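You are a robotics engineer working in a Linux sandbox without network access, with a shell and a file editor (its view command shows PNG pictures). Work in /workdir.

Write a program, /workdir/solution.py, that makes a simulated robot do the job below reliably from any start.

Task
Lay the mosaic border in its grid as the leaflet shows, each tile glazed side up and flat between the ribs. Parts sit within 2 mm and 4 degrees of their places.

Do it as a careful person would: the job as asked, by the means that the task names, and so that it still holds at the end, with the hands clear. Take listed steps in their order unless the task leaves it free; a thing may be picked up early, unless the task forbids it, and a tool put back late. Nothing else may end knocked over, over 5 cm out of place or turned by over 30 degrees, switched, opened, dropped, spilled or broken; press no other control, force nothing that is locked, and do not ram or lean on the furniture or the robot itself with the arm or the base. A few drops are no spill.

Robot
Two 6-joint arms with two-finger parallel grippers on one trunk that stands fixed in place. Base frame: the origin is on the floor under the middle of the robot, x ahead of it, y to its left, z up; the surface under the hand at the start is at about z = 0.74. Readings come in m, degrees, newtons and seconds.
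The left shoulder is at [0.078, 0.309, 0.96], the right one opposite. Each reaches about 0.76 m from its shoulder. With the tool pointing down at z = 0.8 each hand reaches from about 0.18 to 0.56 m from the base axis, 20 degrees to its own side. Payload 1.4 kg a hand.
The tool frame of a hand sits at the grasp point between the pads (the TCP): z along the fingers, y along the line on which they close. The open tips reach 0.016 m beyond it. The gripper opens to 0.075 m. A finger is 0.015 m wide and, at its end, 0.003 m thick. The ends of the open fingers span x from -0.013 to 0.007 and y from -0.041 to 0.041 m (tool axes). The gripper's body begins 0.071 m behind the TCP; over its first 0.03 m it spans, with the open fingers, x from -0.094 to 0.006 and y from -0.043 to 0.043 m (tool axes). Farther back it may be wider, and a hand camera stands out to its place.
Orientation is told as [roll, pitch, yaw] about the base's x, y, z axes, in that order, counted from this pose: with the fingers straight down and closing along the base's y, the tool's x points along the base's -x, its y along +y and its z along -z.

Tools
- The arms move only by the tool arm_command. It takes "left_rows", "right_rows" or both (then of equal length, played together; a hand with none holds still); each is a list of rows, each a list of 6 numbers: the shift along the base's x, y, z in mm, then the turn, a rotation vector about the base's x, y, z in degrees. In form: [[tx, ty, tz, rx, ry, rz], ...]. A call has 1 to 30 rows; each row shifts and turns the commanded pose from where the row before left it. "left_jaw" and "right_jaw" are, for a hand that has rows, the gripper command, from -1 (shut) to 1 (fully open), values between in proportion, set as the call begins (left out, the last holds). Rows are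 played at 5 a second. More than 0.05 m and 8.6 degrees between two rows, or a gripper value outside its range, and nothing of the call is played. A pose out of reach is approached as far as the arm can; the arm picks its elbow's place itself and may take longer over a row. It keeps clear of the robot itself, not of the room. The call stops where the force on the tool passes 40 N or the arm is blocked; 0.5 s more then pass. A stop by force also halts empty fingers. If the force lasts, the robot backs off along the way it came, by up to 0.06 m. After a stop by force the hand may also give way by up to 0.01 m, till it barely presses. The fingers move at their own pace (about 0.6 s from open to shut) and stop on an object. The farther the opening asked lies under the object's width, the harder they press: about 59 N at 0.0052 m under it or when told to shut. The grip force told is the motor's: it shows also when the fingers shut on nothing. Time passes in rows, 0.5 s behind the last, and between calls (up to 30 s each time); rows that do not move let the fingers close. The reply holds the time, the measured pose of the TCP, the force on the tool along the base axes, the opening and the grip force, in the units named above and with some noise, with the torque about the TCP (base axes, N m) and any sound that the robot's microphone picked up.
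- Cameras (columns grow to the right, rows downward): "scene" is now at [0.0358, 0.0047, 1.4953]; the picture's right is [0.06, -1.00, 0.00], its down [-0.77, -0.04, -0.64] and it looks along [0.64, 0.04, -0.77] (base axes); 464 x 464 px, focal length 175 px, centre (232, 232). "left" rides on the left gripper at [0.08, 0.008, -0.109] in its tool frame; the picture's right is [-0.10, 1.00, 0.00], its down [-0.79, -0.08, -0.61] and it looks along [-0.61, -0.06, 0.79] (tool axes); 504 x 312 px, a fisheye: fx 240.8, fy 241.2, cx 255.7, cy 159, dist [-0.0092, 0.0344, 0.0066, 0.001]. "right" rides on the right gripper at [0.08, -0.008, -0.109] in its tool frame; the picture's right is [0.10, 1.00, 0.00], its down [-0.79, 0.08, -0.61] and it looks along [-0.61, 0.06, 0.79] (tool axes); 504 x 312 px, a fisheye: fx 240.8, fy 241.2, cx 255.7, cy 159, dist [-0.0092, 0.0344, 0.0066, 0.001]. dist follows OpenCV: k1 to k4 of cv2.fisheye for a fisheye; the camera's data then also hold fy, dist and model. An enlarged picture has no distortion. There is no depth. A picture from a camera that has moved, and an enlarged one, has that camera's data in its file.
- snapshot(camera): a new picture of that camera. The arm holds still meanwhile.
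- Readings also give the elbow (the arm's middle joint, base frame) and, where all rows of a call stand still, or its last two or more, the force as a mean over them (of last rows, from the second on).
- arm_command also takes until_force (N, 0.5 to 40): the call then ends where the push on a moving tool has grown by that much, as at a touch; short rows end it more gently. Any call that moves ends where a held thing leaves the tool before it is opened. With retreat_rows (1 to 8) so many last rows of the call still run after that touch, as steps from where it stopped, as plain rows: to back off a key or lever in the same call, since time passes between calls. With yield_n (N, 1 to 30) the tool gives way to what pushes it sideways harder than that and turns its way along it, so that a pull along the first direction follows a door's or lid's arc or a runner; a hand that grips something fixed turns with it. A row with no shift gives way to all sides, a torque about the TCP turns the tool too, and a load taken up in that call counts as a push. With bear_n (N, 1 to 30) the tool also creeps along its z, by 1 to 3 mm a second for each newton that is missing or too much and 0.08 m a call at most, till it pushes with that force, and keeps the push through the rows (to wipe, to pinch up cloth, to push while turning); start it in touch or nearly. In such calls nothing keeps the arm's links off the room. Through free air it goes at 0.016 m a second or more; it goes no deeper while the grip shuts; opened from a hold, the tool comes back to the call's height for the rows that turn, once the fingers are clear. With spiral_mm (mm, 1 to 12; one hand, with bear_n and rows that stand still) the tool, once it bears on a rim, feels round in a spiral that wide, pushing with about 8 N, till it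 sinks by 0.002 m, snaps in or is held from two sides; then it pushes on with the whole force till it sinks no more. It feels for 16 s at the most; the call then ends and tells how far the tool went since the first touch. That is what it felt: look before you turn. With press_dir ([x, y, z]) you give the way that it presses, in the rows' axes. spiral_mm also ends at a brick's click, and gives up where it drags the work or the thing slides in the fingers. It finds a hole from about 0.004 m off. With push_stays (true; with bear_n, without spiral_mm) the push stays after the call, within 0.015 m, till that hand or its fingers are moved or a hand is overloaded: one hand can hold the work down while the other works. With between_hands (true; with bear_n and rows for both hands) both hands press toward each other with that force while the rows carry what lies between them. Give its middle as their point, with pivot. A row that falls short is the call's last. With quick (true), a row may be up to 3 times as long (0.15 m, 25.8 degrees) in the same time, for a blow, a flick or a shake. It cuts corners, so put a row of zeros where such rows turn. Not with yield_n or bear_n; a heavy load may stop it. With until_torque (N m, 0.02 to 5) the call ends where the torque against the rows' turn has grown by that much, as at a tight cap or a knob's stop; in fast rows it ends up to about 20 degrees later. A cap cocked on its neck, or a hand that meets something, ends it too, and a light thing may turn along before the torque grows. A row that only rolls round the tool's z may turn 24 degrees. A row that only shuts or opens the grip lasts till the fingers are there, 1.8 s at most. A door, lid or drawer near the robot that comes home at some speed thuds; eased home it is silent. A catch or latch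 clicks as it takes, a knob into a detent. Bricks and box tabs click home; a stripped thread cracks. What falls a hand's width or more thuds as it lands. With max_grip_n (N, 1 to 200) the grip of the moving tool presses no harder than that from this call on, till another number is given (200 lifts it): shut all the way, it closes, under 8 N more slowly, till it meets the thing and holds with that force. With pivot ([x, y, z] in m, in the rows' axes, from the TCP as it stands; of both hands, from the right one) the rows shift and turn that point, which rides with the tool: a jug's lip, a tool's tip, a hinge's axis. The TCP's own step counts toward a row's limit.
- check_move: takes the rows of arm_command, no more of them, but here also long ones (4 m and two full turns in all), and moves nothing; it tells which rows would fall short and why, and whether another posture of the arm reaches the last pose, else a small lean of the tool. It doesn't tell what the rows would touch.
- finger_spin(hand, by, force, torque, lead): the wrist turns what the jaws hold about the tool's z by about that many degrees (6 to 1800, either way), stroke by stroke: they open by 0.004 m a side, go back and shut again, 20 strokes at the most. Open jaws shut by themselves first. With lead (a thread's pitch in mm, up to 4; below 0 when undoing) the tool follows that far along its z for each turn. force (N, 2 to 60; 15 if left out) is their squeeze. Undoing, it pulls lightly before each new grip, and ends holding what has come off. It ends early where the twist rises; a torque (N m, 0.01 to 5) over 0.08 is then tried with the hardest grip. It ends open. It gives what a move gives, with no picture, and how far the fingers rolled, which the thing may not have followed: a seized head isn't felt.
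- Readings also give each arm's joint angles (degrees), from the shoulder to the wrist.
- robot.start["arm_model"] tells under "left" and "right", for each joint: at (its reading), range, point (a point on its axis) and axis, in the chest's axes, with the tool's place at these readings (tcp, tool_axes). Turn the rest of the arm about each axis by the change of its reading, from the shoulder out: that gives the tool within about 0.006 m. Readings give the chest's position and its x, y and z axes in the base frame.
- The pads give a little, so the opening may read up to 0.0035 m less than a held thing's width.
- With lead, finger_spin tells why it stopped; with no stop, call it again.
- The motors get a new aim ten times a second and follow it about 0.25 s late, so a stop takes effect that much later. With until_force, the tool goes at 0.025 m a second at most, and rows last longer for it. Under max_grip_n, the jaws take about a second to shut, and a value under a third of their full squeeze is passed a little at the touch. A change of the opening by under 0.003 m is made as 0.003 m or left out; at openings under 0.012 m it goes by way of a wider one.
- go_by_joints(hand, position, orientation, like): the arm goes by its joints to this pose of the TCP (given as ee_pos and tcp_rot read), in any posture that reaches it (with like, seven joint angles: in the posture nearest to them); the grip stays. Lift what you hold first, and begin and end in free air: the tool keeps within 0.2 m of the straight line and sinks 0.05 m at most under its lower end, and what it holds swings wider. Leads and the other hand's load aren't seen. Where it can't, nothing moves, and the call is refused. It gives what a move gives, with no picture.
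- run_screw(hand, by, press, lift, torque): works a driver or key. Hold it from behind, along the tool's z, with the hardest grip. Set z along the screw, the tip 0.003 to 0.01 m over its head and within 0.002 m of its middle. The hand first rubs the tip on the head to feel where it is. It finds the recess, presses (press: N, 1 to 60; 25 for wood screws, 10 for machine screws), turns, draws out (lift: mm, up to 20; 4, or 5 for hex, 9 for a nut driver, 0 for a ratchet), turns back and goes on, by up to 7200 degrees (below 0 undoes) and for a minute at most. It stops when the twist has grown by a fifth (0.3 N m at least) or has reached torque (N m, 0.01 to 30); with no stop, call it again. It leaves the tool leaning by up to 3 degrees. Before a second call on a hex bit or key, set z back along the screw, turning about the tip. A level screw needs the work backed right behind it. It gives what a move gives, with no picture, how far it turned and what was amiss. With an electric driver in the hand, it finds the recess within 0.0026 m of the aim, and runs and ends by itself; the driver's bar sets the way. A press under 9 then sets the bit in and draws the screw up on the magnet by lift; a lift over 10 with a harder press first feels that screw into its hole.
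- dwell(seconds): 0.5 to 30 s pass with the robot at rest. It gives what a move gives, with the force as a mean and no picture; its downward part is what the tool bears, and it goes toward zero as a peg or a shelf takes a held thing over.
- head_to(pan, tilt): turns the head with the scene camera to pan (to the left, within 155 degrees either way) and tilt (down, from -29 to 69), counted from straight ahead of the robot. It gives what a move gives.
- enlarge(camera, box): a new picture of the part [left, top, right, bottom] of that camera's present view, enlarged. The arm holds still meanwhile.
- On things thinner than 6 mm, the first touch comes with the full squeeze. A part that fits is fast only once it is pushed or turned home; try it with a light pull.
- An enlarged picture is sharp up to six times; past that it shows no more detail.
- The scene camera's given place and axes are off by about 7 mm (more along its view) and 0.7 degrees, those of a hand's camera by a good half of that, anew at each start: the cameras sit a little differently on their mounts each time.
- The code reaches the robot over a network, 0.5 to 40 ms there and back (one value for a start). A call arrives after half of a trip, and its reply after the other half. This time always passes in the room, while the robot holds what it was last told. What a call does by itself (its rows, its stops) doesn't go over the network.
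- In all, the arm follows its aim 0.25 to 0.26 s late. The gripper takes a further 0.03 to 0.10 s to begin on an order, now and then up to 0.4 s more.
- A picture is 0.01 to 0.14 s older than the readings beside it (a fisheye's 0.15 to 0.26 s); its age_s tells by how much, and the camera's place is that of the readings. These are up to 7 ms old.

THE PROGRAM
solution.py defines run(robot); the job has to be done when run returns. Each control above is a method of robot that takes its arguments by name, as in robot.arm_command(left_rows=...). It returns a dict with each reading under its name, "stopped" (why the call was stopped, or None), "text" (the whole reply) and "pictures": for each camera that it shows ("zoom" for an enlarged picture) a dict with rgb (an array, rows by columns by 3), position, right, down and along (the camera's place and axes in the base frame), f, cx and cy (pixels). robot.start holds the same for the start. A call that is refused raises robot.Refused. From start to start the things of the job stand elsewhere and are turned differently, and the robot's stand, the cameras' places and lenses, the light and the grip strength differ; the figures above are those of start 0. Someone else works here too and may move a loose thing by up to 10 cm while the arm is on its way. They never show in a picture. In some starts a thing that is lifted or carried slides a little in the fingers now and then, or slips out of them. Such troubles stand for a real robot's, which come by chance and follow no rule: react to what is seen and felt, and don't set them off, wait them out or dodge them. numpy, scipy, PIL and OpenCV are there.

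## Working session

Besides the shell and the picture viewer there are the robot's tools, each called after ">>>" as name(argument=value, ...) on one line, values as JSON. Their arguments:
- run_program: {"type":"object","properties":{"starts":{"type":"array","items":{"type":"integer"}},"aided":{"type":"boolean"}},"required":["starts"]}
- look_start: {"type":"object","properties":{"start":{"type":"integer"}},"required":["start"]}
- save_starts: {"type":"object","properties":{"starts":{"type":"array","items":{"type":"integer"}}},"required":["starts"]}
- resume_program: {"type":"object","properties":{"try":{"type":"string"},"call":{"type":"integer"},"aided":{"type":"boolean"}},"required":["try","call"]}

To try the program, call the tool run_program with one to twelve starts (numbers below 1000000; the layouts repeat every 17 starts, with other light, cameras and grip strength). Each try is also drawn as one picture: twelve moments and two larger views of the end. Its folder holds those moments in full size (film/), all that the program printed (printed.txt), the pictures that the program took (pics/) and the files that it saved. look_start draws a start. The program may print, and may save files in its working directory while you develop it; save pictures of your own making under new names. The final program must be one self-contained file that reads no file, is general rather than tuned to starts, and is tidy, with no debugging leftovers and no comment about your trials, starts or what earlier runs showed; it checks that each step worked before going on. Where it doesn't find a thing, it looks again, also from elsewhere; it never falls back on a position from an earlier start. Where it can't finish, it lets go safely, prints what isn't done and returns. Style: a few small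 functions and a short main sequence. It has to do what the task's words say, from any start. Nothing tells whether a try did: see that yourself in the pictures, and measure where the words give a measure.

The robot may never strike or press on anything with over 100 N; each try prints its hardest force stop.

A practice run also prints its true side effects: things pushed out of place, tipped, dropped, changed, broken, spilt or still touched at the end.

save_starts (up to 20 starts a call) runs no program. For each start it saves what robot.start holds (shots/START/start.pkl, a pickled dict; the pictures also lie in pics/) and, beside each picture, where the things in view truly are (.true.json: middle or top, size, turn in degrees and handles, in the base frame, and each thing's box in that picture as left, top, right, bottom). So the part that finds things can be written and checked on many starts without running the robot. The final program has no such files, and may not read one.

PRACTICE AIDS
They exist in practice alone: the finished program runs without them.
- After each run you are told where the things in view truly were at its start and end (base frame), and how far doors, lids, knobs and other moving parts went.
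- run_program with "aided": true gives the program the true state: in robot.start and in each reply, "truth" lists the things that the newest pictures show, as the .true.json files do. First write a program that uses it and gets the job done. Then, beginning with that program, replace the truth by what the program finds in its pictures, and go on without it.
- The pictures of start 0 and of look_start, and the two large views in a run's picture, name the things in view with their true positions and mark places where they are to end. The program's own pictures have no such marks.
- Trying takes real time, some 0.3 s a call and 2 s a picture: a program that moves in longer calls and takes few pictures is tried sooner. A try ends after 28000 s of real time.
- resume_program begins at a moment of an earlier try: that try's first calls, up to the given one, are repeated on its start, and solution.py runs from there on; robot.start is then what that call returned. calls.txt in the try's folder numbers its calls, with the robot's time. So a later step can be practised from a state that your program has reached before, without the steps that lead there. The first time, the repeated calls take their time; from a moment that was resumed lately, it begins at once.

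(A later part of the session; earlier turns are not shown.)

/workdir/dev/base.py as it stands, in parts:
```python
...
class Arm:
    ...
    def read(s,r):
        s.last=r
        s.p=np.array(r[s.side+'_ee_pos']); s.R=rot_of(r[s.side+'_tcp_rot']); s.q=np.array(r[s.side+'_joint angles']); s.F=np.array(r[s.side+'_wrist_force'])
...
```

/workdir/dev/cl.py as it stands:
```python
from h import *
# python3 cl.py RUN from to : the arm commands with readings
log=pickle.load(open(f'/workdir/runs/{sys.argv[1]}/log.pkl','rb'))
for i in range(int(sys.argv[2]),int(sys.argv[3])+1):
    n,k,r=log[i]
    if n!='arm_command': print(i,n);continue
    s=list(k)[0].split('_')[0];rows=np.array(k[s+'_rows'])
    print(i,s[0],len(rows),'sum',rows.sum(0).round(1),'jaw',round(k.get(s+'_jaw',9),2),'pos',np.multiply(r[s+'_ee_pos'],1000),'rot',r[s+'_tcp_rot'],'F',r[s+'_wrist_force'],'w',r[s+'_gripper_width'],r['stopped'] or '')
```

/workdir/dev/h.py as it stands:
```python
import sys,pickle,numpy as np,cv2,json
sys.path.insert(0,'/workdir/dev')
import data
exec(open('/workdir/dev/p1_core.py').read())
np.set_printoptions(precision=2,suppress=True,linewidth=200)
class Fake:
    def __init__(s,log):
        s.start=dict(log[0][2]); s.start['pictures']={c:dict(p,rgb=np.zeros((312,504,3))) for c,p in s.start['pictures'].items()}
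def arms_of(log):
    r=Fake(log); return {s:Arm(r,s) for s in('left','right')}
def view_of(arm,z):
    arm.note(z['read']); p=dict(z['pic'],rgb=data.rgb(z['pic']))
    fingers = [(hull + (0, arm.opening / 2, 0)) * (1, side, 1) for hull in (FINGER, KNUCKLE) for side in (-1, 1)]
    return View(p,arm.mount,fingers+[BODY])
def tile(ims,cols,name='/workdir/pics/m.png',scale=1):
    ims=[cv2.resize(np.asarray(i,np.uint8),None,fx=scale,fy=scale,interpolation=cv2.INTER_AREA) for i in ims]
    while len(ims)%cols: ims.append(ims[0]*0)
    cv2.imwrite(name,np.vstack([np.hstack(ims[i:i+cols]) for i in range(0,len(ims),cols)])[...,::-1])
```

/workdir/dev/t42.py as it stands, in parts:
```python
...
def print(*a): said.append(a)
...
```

View /workdir/pics/m.png

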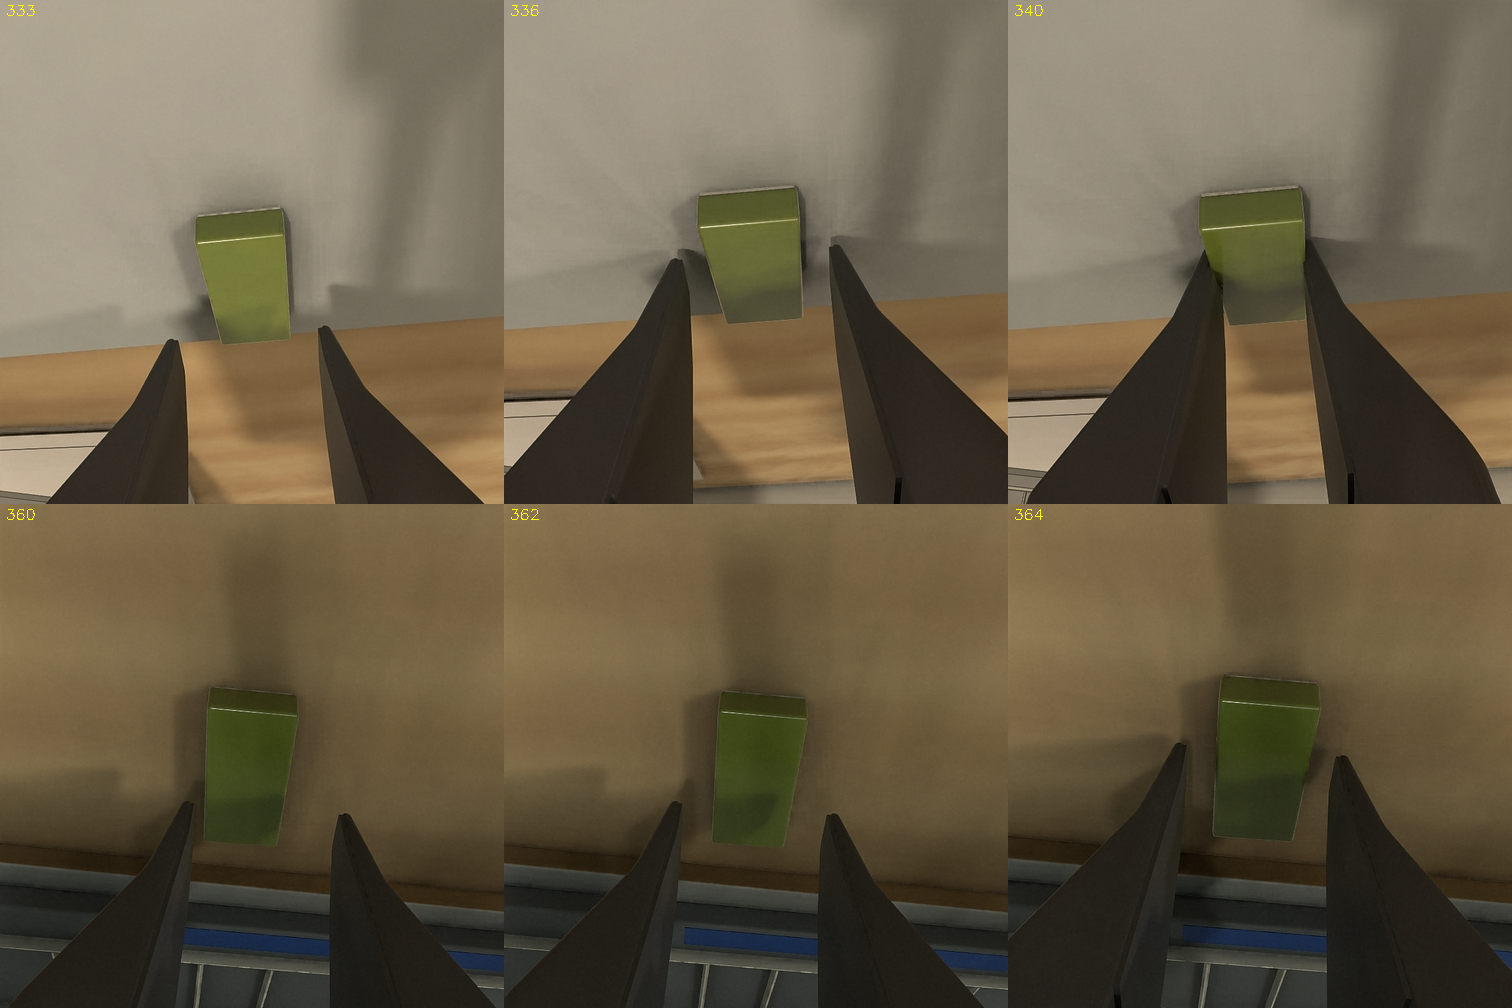

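```bash
cd /workdir; python3 - <<'E'
import glob,json,numpy as np
for run,lo,hi in(('034_start1006',330,362),('035_start1006',240,264)):
    d='/workdir/runs/'+run
    calls=[l.split() for l in open(d+'/calls.txt')]
    pics=sorted(int(f.split('/')[-1].split('_')[0]) for f in glob.glob(d+'/pics/*_zoom.json'))
    en=[int(c[0]) for c in calls if c[3]=='enlarge'];m=dict(zip(en,pics))
    print(run,len(en),len(pics))
    print([(int(c[0]),round(float(c[1])-float(p[1]),1),m.get(int(c[0]),'')) for p,c in zip(calls,calls[1:]) if lo-25<=m.get(int(c[0]),int(c[0]))<=hi+25 and lo-25<=int(c[0])<=hi])
E
cd dev; python3 cl.py 035_start1006 244 260;  python3 cl.py 030_start314 582 592; grep -n "force on" /workdir/runs/028_start302/debug.txt | cut -c1-120
```

```text
034_start1006 204 204
[(305, 1.2, ''), (306, 1.7, ''), (307, 1.5, ''), (308, 1.8, ''), (309, 1.3, ''), (310, 1.3, ''), (311, 1.6, ''), (312, 2.0, ''), (313, 3.3, ''), (314, 4.8, ''), (315, 1.5, ''), (316, 2.6, ''), (317, 0.0, 360), (318, 3.3, ''), (319, 0.0, 362), (320, 3.1, ''), (321, 0.0, 364), (322, 2.0, ''), (323, 1.6, ''), (324, 0.0, 367), (325, 2.0, ''), (326, 2.4, ''), (327, 2.5, ''), (328, 0.0, 372), (329, 3.1, ''), (330, 0.1, 374), (331, 3.3, ''), (332, 0.0, 376), (333, 3.2, ''), (334, 0.1, 378), (335, 1.7, ''), (336, 1.3, ''), (337, 2.1, ''), (338, 1.8, ''), (339, 0.0, 383), (340, 0.3, 384), (341, 2.0, ''), (342, 2.6, ''), (343, 1.5, ''), (344, 2.9, ''), (346, 3.4, ''), (348, 2.1, ''), (349, 1.3, ''), (350, 1.5, ''), (352, 1.8, ''), (353, 3.8, ''), (354, 1.7, ''), (355, 1.3, ''), (356, 1.6, ''), (357, 1.9, ''), (358, 4.1, ''), (359, 4.0, ''), (360, 1.5, ''), (361, 2.6, '')]
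035_start1006 171 171
[(215, 1.6, ''), (216, 2.5, ''), (217, 0.0, 253), (218, 3.1, ''), (219, 0.0, 255), (220, 2.1, ''), (221, 1.6, ''), (222, 0.0, 258), (223, 1.8, ''), (224, 2.4, ''), (225, 2.5, ''), (226, 0.0, 263), (227, 3.3, ''), (228, 0.0, 265), (229, 3.4, ''), (230, 0.0, 267), (231, 2.0, ''), (232, 1.3, ''), (233, 2.0, ''), (234, 1.5, ''), (235, 0.0, 272), (236, 0.5, 273), (237, 2.3, ''), (238, 4.0, ''), (239, 3.3, ''), (240, 2.0, ''), (241, 2.9, ''), (242, 0.0, 280), (243, 3.6, ''), (244, 0.1, 282), (245, 2.0, ''), (246, 1.3, ''), (247, 1.6, ''), (248, 0.0, 287), (249, 2.0, ''), (250, 3.7, ''), (251, 1.7, ''), (252, 1.4, ''), (253, 1.3, ''), (254, 1.3, ''), (255, 1.6, ''), (256, 2.0, ''), (257, 3.3, ''), (258, 4.7, ''), (259, 1.6, ''), (260, 2.5, ''), (262, 3.1, ''), (264, 2.0, '')]
244 enlarge
245 l 6 sum [ 0.  0. -6.  0.  0.  0.] jaw 9 pos [586.5 303.  757.8] rot [0.0, -19.8, -2.7] F [-4.0, 0.1, 5.5] w 0.037 
246 l 4 sum [ 0.  0. -3.  0.  0.  0.] jaw 9 pos [586.3 302.6 757.6] rot [0.0, -19.7, -2.7] F [-4.5, 0.5, 8.4] w 0.0366 
247 l 4 sum [0. 0. 0. 0. 0. 0.] jaw -1.0 pos [587.2 302.9 757.4] rot [0.0, -19.7, -2.7] F [-3.9, 0.9, 8.6] w 0.0215 
248 enlarge
249 l 6 sum [ 0.  0. 51.  0.  0.  0.] jaw 9 pos [586.9 302.4 799.9] rot [0.0, -19.6, -2.8] F [0.2, 0.0, -1.2] w 0.0215 
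250 l 16 sum [-246.6 -249.9  -39.3    3.7   -0.3    2.7] jaw 9 pos [340.4  52.  764.1] rot [3.5, -19.8, -1.3] F [-0.2, 0.1, 1.2] w 0.0215 
251 l 6 sum [ 0.  0. -6.  0.  0.  0.] jaw 9 pos [339.9  53.  757.2] rot [3.6, -19.8, -1.3] F [-0.9, 0.6, 0.2] w 0.0215 
252 l 4 sum [ 0.  0. -3.  0.  0.  0.] jaw 9 pos [340.   53.1 754. ] rot [3.6, -19.7, -1.3] F [-0.3, -0.2, 0.6] w 0.0215 
253 l 4 sum [ 0.  0. -3.  0.  0.  0.] jaw 9 pos [340.1  52.8 753.1] rot [3.8, -19.8, -1.3] F [-2.2, 1.3, 5.6] w 0.0215 
254 l 4 sum [ 0.  0. -3.  0.  0.  0.] jaw 9 pos [340.6  53.3 752.5] rot [3.9, -19.9, -1.3] F [-4.1, 2.1, 14.4] w 0.0215 
255 l 4 sum [0. 0. 0. 0. 0. 0.] jaw -0.11 pos [340.3  56.2 753.1] rot [4.9, -19.7, -1.9] F [-3.6, 2.1, 16.8] w 0.0329 
256 l 7 sum [ 0.   0.  70.2  0.   0.   0. ] jaw 9 pos [341.6  53.9 816.4] rot [4.1, -20.1, -1.4] F [0.1, -0.4, -0.8] w 0.0333 
257 l 14 sum [-56.2 347.2 101.6  -6.5  23.8   0.4] jaw 9 pos [285.3 399.4 919.4] rot [-2.8, 3.5, 0.5] F [-0.9, -0.1, -0.4] w 0.0333 
258 r 21 sum [  12.8  513.8 -122.8    4.1   -7.1   -0.3] jaw 9 pos [334.4  54.2 793.8] rot [4.0, -10.9, 1.9] F [0.5, -0.1, 0.7] w 0.0751 
259 r 4 sum [0. 0. 0. 0. 0. 0.] jaw -0.03 pos [334.9  54.8 792.6] rot [3.7, -10.8, 1.8] F [0.3, -0.1, 0.6] w 0.037 
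260 r 10 sum [  0.   0. -10.  -0.   0.   0.] jaw 9 pos [334.4  54.3 784.1] rot [3.9, -10.9, 1.9] F [-0.8, -0.5, 0.9] w 0.037 
582 enlarge
583 l 6 sum [ 0.  0. -6.  0.  0.  0.] jaw 9 pos [583.   29.4 765.4] rot [-0.5, -34.0, -4.1] F [-2.9, 2.6, 5.2] w 0.0618 
584 l 4 sum [ 0.  0. -3.  0.  0.  0.] jaw 9 pos [582.9  29.3 764.9] rot [-0.5, -34.0, -4.2] F [-5.7, 2.5, 7.4] w 0.0618 
585 l 4 sum [0. 0. 0. 0. 0. 0.] jaw -1.0 pos [584.8  27.8 765.1] rot [-0.4, -34.6, -4.3] F [-1.1, 0.4, 7.8] w 0.0468 
586 enlarge
587 l 6 sum [ 0.   0.  53.8  0.   0.   0. ] jaw 9 pos [584.   31.2 806.9] rot [-0.3, -33.9, -4.2] F [0.6, -0.6, -1.6] w 0.0468 
588 l 13 sum [-248.8   33.3  -43.7    0.4   -0.1    4.3] jaw 9 pos [332.9  61.5 770.9] rot [-0.1, -34.1, -0.2] F [-0.3, -0.7, 0.1] w 0.0468 
589 l 6 sum [ 0.  0. -6.  0.  0.  0.] jaw 9 pos [332.3  64.3 763.2] rot [-0.1, -34.1, 0.0] F [-1.2, -0.2, -0.9] w 0.0468 
590 l 4 sum [ 0.  0. -3.  0.  0.  0.] jaw 9 pos [331.4  63.8 758.7] rot [0.1, -33.9, -0.3] F [-0.2, 0.2, -0.4] w 0.0468 
591 l 4 sum [ 0.  0. -3.  0.  0.  0.] jaw 9 pos [332.   63.3 756.7] rot [0.0, -34.0, -0.2] F [-0.7, 0.4, 1.0] w 0.0468 
592 l 4 sum [ 0.  0. -3.  0.  0.  0.] jaw 9 pos [332.4  63.1 756. ] rot [0.0, -34.0, -0.2] F [-2.3, 1.0, 8.6] w 0.0468 
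232:253 Cell 6: stopped in row 1 (right hand): the force on the tool passed its limit at 40 N (the readings are from aft
```

```bash
cd /workdir && cmp solution.py dev/old/final_v28.py && echo same && wc -l solution.py && python3 -c "import ast;ast.parse(open('solution.py').read())" && grep -n "open(\|pickle\|truth\|imwrite\|\.save\|DEBUG\|dbg" solution.py; ls runs | tail -20
```

```text
same
1179 solution.py
031_start319
031_start320
032_start315
032_start321
033_start315
033_start322
033_start323
033_start324
034_start1000
034_start1001
034_start1002
034_start1003
034_start1004
034_start1005
034_start1006
034_start1007
034_start1008
034_start1009
035_start1004
035_start1006
```

```bash
cd /workdir && sed -n 1,420p solution.py
```

```text
"""Lay the mosaic border in its grid, as the leaflet shows.

Lengths are in mm, angles in degrees, and poses are 4 x 4 matrices. The hand
cameras do the measuring: they learn each arm's error from the grid's ribs and
then guide every pick and every placement.
"""
from collections import Counter, namedtuple
from dataclasses import dataclass, replace
from itertools import cycle, product

import cv2
import numpy as np
from scipy.ndimage import map_coordinates
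from scipy.optimize import least_squares
from scipy.spatial.transform import Rotation

inv = np.linalg.inv
UP = np.array([0.0, 0.0, 1.0])

# The kit. The grid's frame lies in the middle of its ribs, on the cells' floor.
PITCH = 51.0
RIB_SECTION = np.array([(-0.9, 0), (-0.9, 3.3), (-0.5, 4.6), (0.5, 4.6), (0.9, 3.3), (0.9, 0)])
RIB_HEIGHT = 4.6
STRIPE_MIDDLE, STRIPE_SIZE = np.array([-61, 0, 0.2]), np.array([10, 120, 0])
PLATE_MIDDLE, PLATE_SIZE = (-3.4, 0, -5), np.array([129.6, 332, 10])
ROWS = {PITCH / 2: (2, 1, 2, 1, 2, 1, 2, 1), -PITCH / 2: (2, 2, 1, 2, 1, 2, 2)}  # widths in half pitches
SIZES = {'narrow': np.array([48, 22.5, 10]), 'square': np.array([48, 48, 10])}
ROUNDING, OUTLINE = 1.0, 0.7  # the edges' radius, and how much of it shows the glaze's colour
GLAZES = {'red': 8, 'brown': 21, 'yellow': 34, 'green': 51}  # hues; the fifth glaze is black
PLATE_GREY = 90  # each camera's colours are scaled to show the plate in this grey


# ---------------------------------------------------------------- geometry

def pose(place=(0, 0, 0), yaw=0.0, lean=0.0):
    """A frame at place, turned about the vertical; lean swings its lower end forward."""
    T = np.eye(4)
    T[:3, :3] = Rotation.from_euler('yz', [-lean, yaw], degrees=True).as_matrix()
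    T[:3, 3] = place
    return T


def twist(x):
    """The pose (or poses) given by a shift and a rotation vector."""
    x = np.asarray(x, float)
    T = np.zeros(x.shape[:-1] + (4, 4))
    T[..., :3, :3] = Rotation.from_rotvec(x[..., 3:], degrees=True).as_matrix()
    T[..., :3, 3], T[..., 3, 3] = x[..., :3], 1
    return T


def untwist(T):
    return np.r_[T[:3, 3], Rotation.from_matrix(T[:3, :3]).as_rotvec(degrees=True)]


def gap(A, B):
    """The shift and turn from A to B, along the outer axes."""
    return np.r_[B[:3, 3] - A[:3, 3], Rotation.from_matrix(B[:3, :3] @ A[:3, :3].T).as_rotvec(degrees=True)]


def moved(T, x):
    """T after a shift and a turn about its own origin, along the outer axes."""
    M = twist(np.r_[x, np.zeros(6 - len(x))])
    M[:3, :3], M[:3, 3] = M[:3, :3] @ T[:3, :3], M[:3, 3] + T[:3, 3]
    return M


def apply(T, points):
    return np.asarray(points) @ T[..., :3, :3].swapaxes(-1, -2) + (T[..., None, :3, 3] if T.ndim > 2 else T[:3, 3])


def heading(T):
    return np.degrees(np.arctan2(-T[0, 1], T[1, 1]))


def slant(T):
    return np.degrees(np.arccos(min(1, T[2, 2])))


def level(T, height=None):
    """T made level, and put at this height if one is given."""
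    return pose((*T[:2, 3], T[2, 3] if height is None else height), heading(T))


def apart(A, B):
    return np.linalg.norm(A[:2, 3] - B[:2, 3])


def unit(v):
    return v / (np.linalg.norm(v, axis=-1, keepdims=True) + 1e-12)


def corners(size):
    return np.array([(x, y, z) for x in (-.5, .5) for y in (-.5, .5) for z in (-.5, .5)]) * size


def clearance(points, boxes):
    """The least distance from any of the points to any of the boxes."""
    beyond = [np.maximum(abs(apply(inv(box), points)) - size / 2, 0) for box, size in boxes]
    return np.linalg.norm(beyond, axis=2).min()


def hidden_by(box, size, eye, points):
    """Which points a box (or each of several) hides from the eye."""
    eye, points = apply(inv(box), [eye]), apply(inv(box), points)
    ray = points - eye + 1e-9
    a, b = (-size / 2 - eye) / ray, (size / 2 - eye) / ray
    enter, leave = np.minimum(a, b).max(-1), np.maximum(a, b).min(-1)
    return (enter < leave) & (enter < 1) & (leave > 0)


def lattice(x, y, count):
    """Level points that fill a rectangle with these half sides."""
    return np.array(list(product(np.linspace(-x, x, count), np.linspace(-y, y, count), [0])))


def evolve(score, spread, widths, count):
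    """The best of many random tries within spread. Each round scatters the best ones by that share of it."""
    rng = np.random.default_rng(0)
    tries = rng.normal(size=(count, len(spread))) * spread
    for width in widths:
        best = tries[np.argsort(-score(tries, width))[:count // 40]]
        tries = best[rng.integers(len(best), size=count)] + rng.normal(size=tries.shape) * spread * width
        tries[:len(best)] = best
    return best[0]


def grid_cells():
    """Each cell's shape and the pose of a tile seated in it, in the leaflet's order."""
    cells = []
    for x, widths in ROWS.items():
        for width, end in zip(widths, np.cumsum(widths)):
            y = (6 - end + width / 2) * PITCH / 2
            cells.append(('narrow' if width == 1 else 'square', pose((x, y, 5))))
    return cells


CELLS = grid_cells()


# ---------------------------------------------------------------- edge models
# An edge model gives, for an eye in the thing's frame, rows of: a point on a
# visible edge (3), the edge's direction (3), the way to its brighter side if
# that is known (3), and a weight.

def edge_rows(points, along, bright=(0, 0, 0), weight=1.0):
    count = len(points)
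    return np.c_[points, np.broadcast_to(along, (count, 3)), np.broadcast_to(bright, (count, 3)),
                 np.broadcast_to(weight, count)]


def box_edges(size, eye, step=2.0):
    """The outline of a dark box with a light underside, and the gleam along its near upper edges."""
    rows, axes = [], np.eye(3)
    for k in range(3):
        i, j = (k + 1) % 3, (k + 2) % 3
        run = np.linspace(-1, 1, max(2, int(size[k] / step) - 2))[:, None] * (size[k] / 2 - 3) * axes[k]
        for a in (-axes[i], axes[i]):
            for b in (-axes[j], axes[j]):
                core = (a + b) * (size / 2 - ROUNDING)
                sight = unit((eye - core) * (1 - axes[k]))
                out = np.cross(axes[k], sight)
                facing = sorted((sight @ a, sight @ b))
                if facing[0] > 0.25 and core[2] > 0:
                    gleam = core + ROUNDING * unit(sight + 0.6 * UP) + run
                    rows += [edge_rows(gleam + 0.35 * way, axes[k], -way, 0.25) for way in (out, -out)]
                elif facing[0] <= 0.25 < facing[1]:
                    out = out * np.sign(out @ (a + b))
                    rows.append(edge_rows(core + OUTLINE * out + run, axes[k], out * (core[2] < 0)))
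    return np.concatenate(rows)


def top_edges(size, eye):
    """The rim of a tile's top at a grazing look, where the top shines brighter than the near side."""
    rows = []
    for k, side in product((0, 1), (-1, 1)):
        out, along = side * np.eye(3)[k], np.eye(3)[1 - k]
        run = np.linspace(-1, 1, 16)[:, None] * (size[1 - k] / 2 - 2.5) * along
        near = (eye - out * size / 2) @ out > 60
        rows.append(edge_rows((out + UP) * (size / 2 - ROUNDING + OUTLINE) + run, along, UP * near, 0.2 if k else 1))
    return np.concatenate(rows)


def rib_lines(step=3.0):
    """Points along the foot of all ribs, away from their crossings, and the ribs' directions."""
    crossings = {x: (6 - np.r_[0, np.cumsum(widths)]) * PITCH / 2 for x, widths in ROWS.items()}
    lines = [(x + dx, y, 0, 1, 0, 0) for x, ys in crossings.items() for y in ys for dx in np.arange(-18, 21, step)]
    for x in (-PITCH, 0, PITCH):
        near = np.concatenate([ys for row, ys in crossings.items() if abs(row - x) < PITCH])
        lines += [(x, y, 0, 0, 1, 0) for y in np.arange(-150, 151, step) if abs(near - y).min() > 4]
    return np.array(lines)[:, :3], np.array(lines)[:, 3:]


RIB_POINTS, RIB_WAYS = rib_lines()


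def grid_edges(eye):
    """The outlines of the light ribs, of the dark plate and of its stripe."""
    across = np.cross(RIB_WAYS, UP)
    section = RIB_POINTS[:, None] + across[:, None] * RIB_SECTION[:, :1] + UP * RIB_SECTION[:, 1:]
    slope = ((section - eye) * across[:, None]).sum(2) / (eye[2] - section[..., 2])
    rows = []
    for outermost, inward in ((slope.argmin(1), across), (slope.argmax(1), -across)):
        points = section[np.arange(len(section)), outermost]
        crisp = (points[:, 2] > 0) | (abs(slope[:, 0]) < 0.3)
        rows.append(edge_rows(points, RIB_WAYS, inward)[crisp])
    plate = box_edges(PLATE_SIZE + 0.6, eye - PLATE_MIDDLE, step=5)
    plate = plate[(plate[:, 9] == 1) & (plate[:, 5] == 0)]
    outward = plate[:, :3] * (1 - plate[:, 3:6]) * (1, 1, 0)
    rows.append(edge_rows(plate[:, :3] + PLATE_MIDDLE, plate[:, 3:6], unit(outward), 0.3))
    for along, across, count, weight in (((0, 1, 0), (1, 0, 0), 30, 1), ((1, 0, 0), (0, 1, 0), 5, 3)):
        run = np.linspace(-0.35, 0.35, count)[:, None] * along
        rows += [edge_rows(STRIPE_MIDDLE + STRIPE_SIZE * (run + np.multiply(across, side)), along, weight=weight)
                 for side in (-0.5, 0.5)]
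    return np.concatenate(rows)


# ---------------------------------------------------------------- pictures

class View:
    """An enlarged (pinhole) picture. Poses given to its methods are in the hand's frame."""

    def __init__(self, picture, mount, fingers, gains=1):
        self.rgb = (picture['rgb'] * gains).astype(np.float32)
        self.tone = np.sqrt(cv2.GaussianBlur(self.rgb, (0, 0), 0.8) + 8)
        self.f, self.centre = picture['f'], np.array([picture['cx'], picture['cy']]) - 0.5
        self.eye, self.to_camera = mount[:3, 3], inv(mount)
        self.free = np.zeros(self.rgb.shape[:2], np.uint8)
        self.free[4:-4, 4:-4] = 1
        for hull in fingers:
            cv2.fillConvexPoly(self.free, cv2.convexHull(self.pixels(np.eye(4), hull).round().astype(np.int32)), 0)

    def pixels(self, T, points):
        seen = apply(self.to_camera @ T, points)
        return seen[..., :2] / np.maximum(seen[..., 2:], 5) * self.f + self.centre

    @staticmethod
    def at(image, pixels):
        """The image's values at pixels given in an array of any shape; zero outside of it."""
        where = [pixels[..., 1], pixels[..., 0]]
        if image.ndim == 2:
            return map_coordinates(image, where, order=1)
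        return np.stack([map_coordinates(image[..., c], where, order=1) for c in range(image.shape[2])], -1)

    def overhead(self, plane, step=2, extent=280):
        """The picture redrawn on the x-y plane of a pose: the points, their tones, and which of them show."""
        points = np.mgrid[-extent:extent:step, -extent:extent:step, :1].transpose(3, 1, 2, 0)[0].astype(float)
        pixels = self.pixels(plane, points)
        return points, self.at(self.tone, pixels), self.at(self.free, pixels) > 0

    def colours(self, T, points):
        return self.at(self.rgb, self.pixels(T, points))

    def fingertip(self, guess):
        """The pixel of a fingertip near guess: the middle of the topmost sharp outline there."""
        scale, (u, v) = self.scale(np.eye(4), [guess]), self.pixels(np.eye(4), guess)
        red = np.log(cv2.GaussianBlur(self.rgb[..., 0], (0, 0), 1.5) + 10)
        rows, columns = np.indices(red.shape)
        sharpness = np.hypot(*np.gradient(red)) * (abs(columns - u) < 11 * scale) * (abs(rows - v) < 14 * scale)
        sharp = sharpness > 0.45 * np.percentile(sharpness[sharpness > 0], 99)
        weight = sharpness * sharp * np.clip(rows[sharp].min() + 1.2 * scale - rows, 0, 1)
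        return np.array([np.average(columns, weights=weight), np.average(rows, weights=weight)])

    def edges(self, T, model, screens=()):
        """The model's edges that show at T, with their pixels and normals there."""
        rows = model(apply(inv(T), self.eye))
        shown = self.at(self.free, self.pixels(T, rows[:, :3])) > 0
        for box, size in screens:
            shown &= ~hidden_by(box, size, self.eye, apply(T, rows[:, :3]))
        rows = rows[shown]
        spot = self.pixels(T, rows[:, :3])
        normal = unit(self.pixels(T, rows[:, :3] + rows[:, 3:6]) - spot)[:, ::-1] * (-1, 1)
        flip = ((self.pixels(T, rows[:, :3] + rows[:, 6:9]) - spot) * normal).sum(1) < 0
        return rows, spot, np.where(flip[:, None], -normal, normal)

    def scale(self, T, points):
        """Pixels per mm at these points."""
        return self.f / max(30, np.median(apply(self.to_camera @ T, points)[:, 2]))

    def edge_energy(self, blur):
        """Per pixel, the direction of edges (as a tensor) with their strength levelled, blurred."""
        dx, dy = (cv2.Sobel(self.tone, cv2.CV_32F, *order) / 8 for order in ((1, 0), (0, 1)))
        xx, xy, yy = (cv2.GaussianBlur(v.sum(2), (0, 0), 1) for v in (dx * dx, dx * dy, dy * dy))
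        tensor = np.dstack([xx - yy, 2 * xy]) * (self.free / (xx + yy + 0.02))[..., None]
        return cv2.GaussianBlur(tensor, (0, 0), max(blur, 0.5))

    def search(self, T, model, spread, screens=()):
        """The pose near T, within spread (its own axes), whose edges best follow the picture's."""
        rows, _, _ = self.edges(T, model, screens)
        if len(rows) < 12:
            return T
        rows, extent = rows[::1 + len(rows) // 150], max(spread[:2])

        def score(tries, width):
            poses = T @ twist(tries)
            spot = self.pixels(poses, rows[:, :3])
            way = unit(self.pixels(poses, rows[:, :3] + rows[:, 3:6]) - spot)
            energy = self.at(self.edge_energy(width * extent * self.scale(T, rows[:, :3])), spot)
            follows = energy[..., 0] * (way[..., 1] ** 2 - way[..., 0] ** 2) - energy[..., 1] * 2 * way.prod(-1)
            total = follows @ rows[:, 9]
            return total / max(total.max(), 1e-6) - 0.004 * ((tries / spread) ** 2).sum(1)

        return T @ twist(evolve(score, spread, np.geomspace(max(extent / 3, 0.8), 0.4, 5) / extent, 1500))

    def find_edges(self, rows, spot, normal, reach):
        """How far along its normal each edge lies, within reach pixels, and how clear it is."""
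        steps = np.arange(-reach - 1.5, reach + 1.6, 0.5)
        sideways = normal[:, None, None, ::-1] * (-1, 1) * np.array([-3, -1.5, 0, 1.5, 3])[:, None]
        probes = spot[:, None, None] + normal[:, None, None] * steps[:, None, None] + sideways
        profile = self.at(self.tone, probes).mean(2)
        rise, steps = profile[:, 4:] - profile[:, :-4], steps[3:-3]
        contrast = np.sqrt(1.5 * rise.mean(2) ** 2 + 12 * rise.var(2))
        strength = np.where(rows[:, 6:9].any(1)[:, None], rise[..., 2] * 1.7, contrast)
        strength = strength * (self.at(self.free, probes[:, 2:-2, 2]) > 0)
        before, top, after = strength[:, :-2], strength[:, 1:-1], strength[:, 2:]
        offsets = steps + 0.25 * np.clip((before - after) / np.minimum(before - 2 * top + after, -1e-6), -1, 1)
        peaks = top * (top >= np.maximum(before, after))
        best = np.arange(len(rows)), (peaks * np.exp(-0.7 * (steps / reach) ** 2)).argmax(1)
        return offsets[best], np.clip(peaks[best] / 0.25 - 0.5, 0, 1)

    def fit(self, T, model, prior, spread, screens=(), reaches=(2, 1.2, 0.8, 0.5)):
        """Refine T on the edges, held toward prior by spread. Returns it and the share of edges met."""
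        stiffness = np.diag(np.asarray(spread, float) ** -2)
        for reach in reaches:
            rows, spot, normal = self.edges(T, model, screens)
            if len(rows) < 12:
                return T, 0.0
            reach = max(2, round(reach * self.scale(T, rows[:, :3])))
            offset, clarity = self.find_edges(rows, spot, normal, reach)
            found = spot + normal * offset[:, None]
            for soft in (0.6 * reach, 0.4 * reach, 0.3 * reach):
                nudged = T @ twist(np.r_[np.zeros((1, 6)), np.eye(6) * 0.01])
                miss = ((self.pixels(nudged, rows[:, :3]) - found) * normal).sum(2)
                slope, miss = (miss[1:] - miss[0]) * 100, miss[0]
                weight = 0.5 * rows[:, 9] * clarity / (1 + (miss / max(soft, 0.8)) ** 2) ** 2
                information = (slope * weight) @ slope.T + stiffness
                pull = slope @ (weight * miss) + stiffness @ untwist(inv(prior) @ T)
                T = T @ twist(-np.linalg.solve(information, pull))
        return T, np.average(clarity * (abs(miss) < 1.3), weights=rows[:, 9])

    def locate(self, model, prior, spread, screens=()):
        """The best pose within spread of prior, and the share of its edges that are met."""
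        starts = prior, self.search(prior, model, spread, screens)
        return max((self.fit(start, model, prior, spread, screens) for start in starts), key=lambda fit: fit[1])


# ---------------------------------------------------------------- arms

# The hand's frame lies between the fingertips, at their corner on the camera's
# side. With the fingers straight down at no yaw, its axes are the base's.
HAND_IN_TOOL = twist((7, 0, 16, 0, 180, 0))
FINGER = np.array([(-0.5, -0.6, -0.5), (11, -0.6, -0.5), (-0.5, 3.5, -0.5), (11, 3.5, -0.5), (-0.5, 11, 25),
                   (38, -0.6, 25), (-0.5, -0.6, 25)])
KNUCKLE = np.array([(-0.5, -0.6, 25), (-0.5, 11, 25), (38, -0.6, 25), (-2, 38, 62), (-2, -0.6, 62), (100, -0.6, 62),
                    (100, 38, 62)])
BODY = corners(np.array([104, 150, 30])) + (50, 0, 96)
TIP_MARK = np.array([0.0, 1.6, 1.55])
MAX_OPENING = 75.0
CAMERA_BACK, TRUNK_FRONT = (-87, 0, 150), 178.0
# What may be amiss with an arm: its joints' zeros, their give under load, the hand's seat and the base's place.
ERROR_SPREAD = np.r_[4, 1, 1, 3, 3, 3, [0.15] * 6, [0.7] * 3, [0.4] * 3, [20] * 3]
PLAY = np.array([1.0, 1.0, 1.0, 0.2, 0.2, 0.2])


class Arm:
    """One arm with its camera. Poses are true ones, as far as its error has been learnt."""

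    def __init__(self, robot, side):
        self.robot, self.side, self.sign = robot, side, 1 if side == 'left' else -1
        model, self.camera = robot.start['arm_model'][side], robot.start['pictures'][side]
        self.used = [i for i, axis in enumerate(model['axis']) if any(axis)]
        self.zero, self.limits, axes, points = (np.array(model[key])[self.used]
                                                for key in ('at', 'range', 'axis', 'point'))
        self.note(robot.start)
        self.axes, self.rest = unit(axes), self.read
        self.points = (points - model['tcp'] + robot.start[side + '_ee_pos']) * 1000
        self.command = self.read
        seen_from = pose(np.multiply(self.camera['position'], 1000))
        ways = np.transpose([self.camera[way] for way in ('right', 'down', 'along')])
        seen_from[:3, :3] = Rotation.from_matrix(ways).as_matrix()
        self.mount, self.gains = inv(self.read) @ seen_from, np.ones(3)
        self.error, self.doubt = np.zeros(len(ERROR_SPREAD)), np.diag(ERROR_SPREAD ** 2)

    def note(self, reply):
        tool = pose(np.multiply(reply[self.side + '_ee_pos'], 1000))
        tool[:3, :3] = Rotation.from_euler('xyz', reply[self.side + '_tcp_rot'], degrees=True).as_matrix() * (-1, 1, -1)
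        self.read = tool @ HAND_IN_TOOL
        self.angles = np.array(reply[self.side + '_joint angles'])[self.used]
        self.opening = reply[self.side + '_gripper_width'] * 1000
        self.push = reply[self.side + '_wrist_force'][2]

    def chain(self, angles):
        """The hand's pose as the motors reckon it at these angles, and its Jacobian."""
        turns = twist(np.c_[np.zeros((6, 3)), self.axes * (angles - self.zero)[:, None]])
        T, axes, points = np.eye(4), [], []
        for turn, axis, point in zip(turns, self.axes, self.points):
            axes.append(T[:3, :3] @ axis)
            points.append(apply(T, point))
            turn[:3, 3] = point - turn[:3, :3] @ point
            T = T @ turn
        T = T @ self.rest
        return T, np.c_[np.radians(np.cross(axes, T[:3, 3] - points)), axes].T

    def true_chain(self, angles, error=None):
        error = self.error if error is None else error
        jacobian = self.chain(angles)[1]
        T = self.chain(angles + error[:6] + error[6:12] * jacobian[2])[0]
        return pose(error[18:]) @ T @ twist(error[12:18]), jacobian

    def solve(self, target, chain=None, start=(0, 45, 80, 45, 90, 0)):
        """The joint angles for a pose, or None if it is out of reach."""
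        angles = np.array(start, float)
        for _ in range(25):
            T, jacobian = (chain or self.true_chain)(angles)
            miss = gap(T, target)
            if abs(miss).max() < 0.01:
                return angles
            step = np.linalg.solve(jacobian.T @ jacobian + 1e-4 * np.eye(6), jacobian.T @ miss)
            angles = np.clip(angles + step / max(1, abs(step).max() / 25), *self.limits.T)
        return None
```

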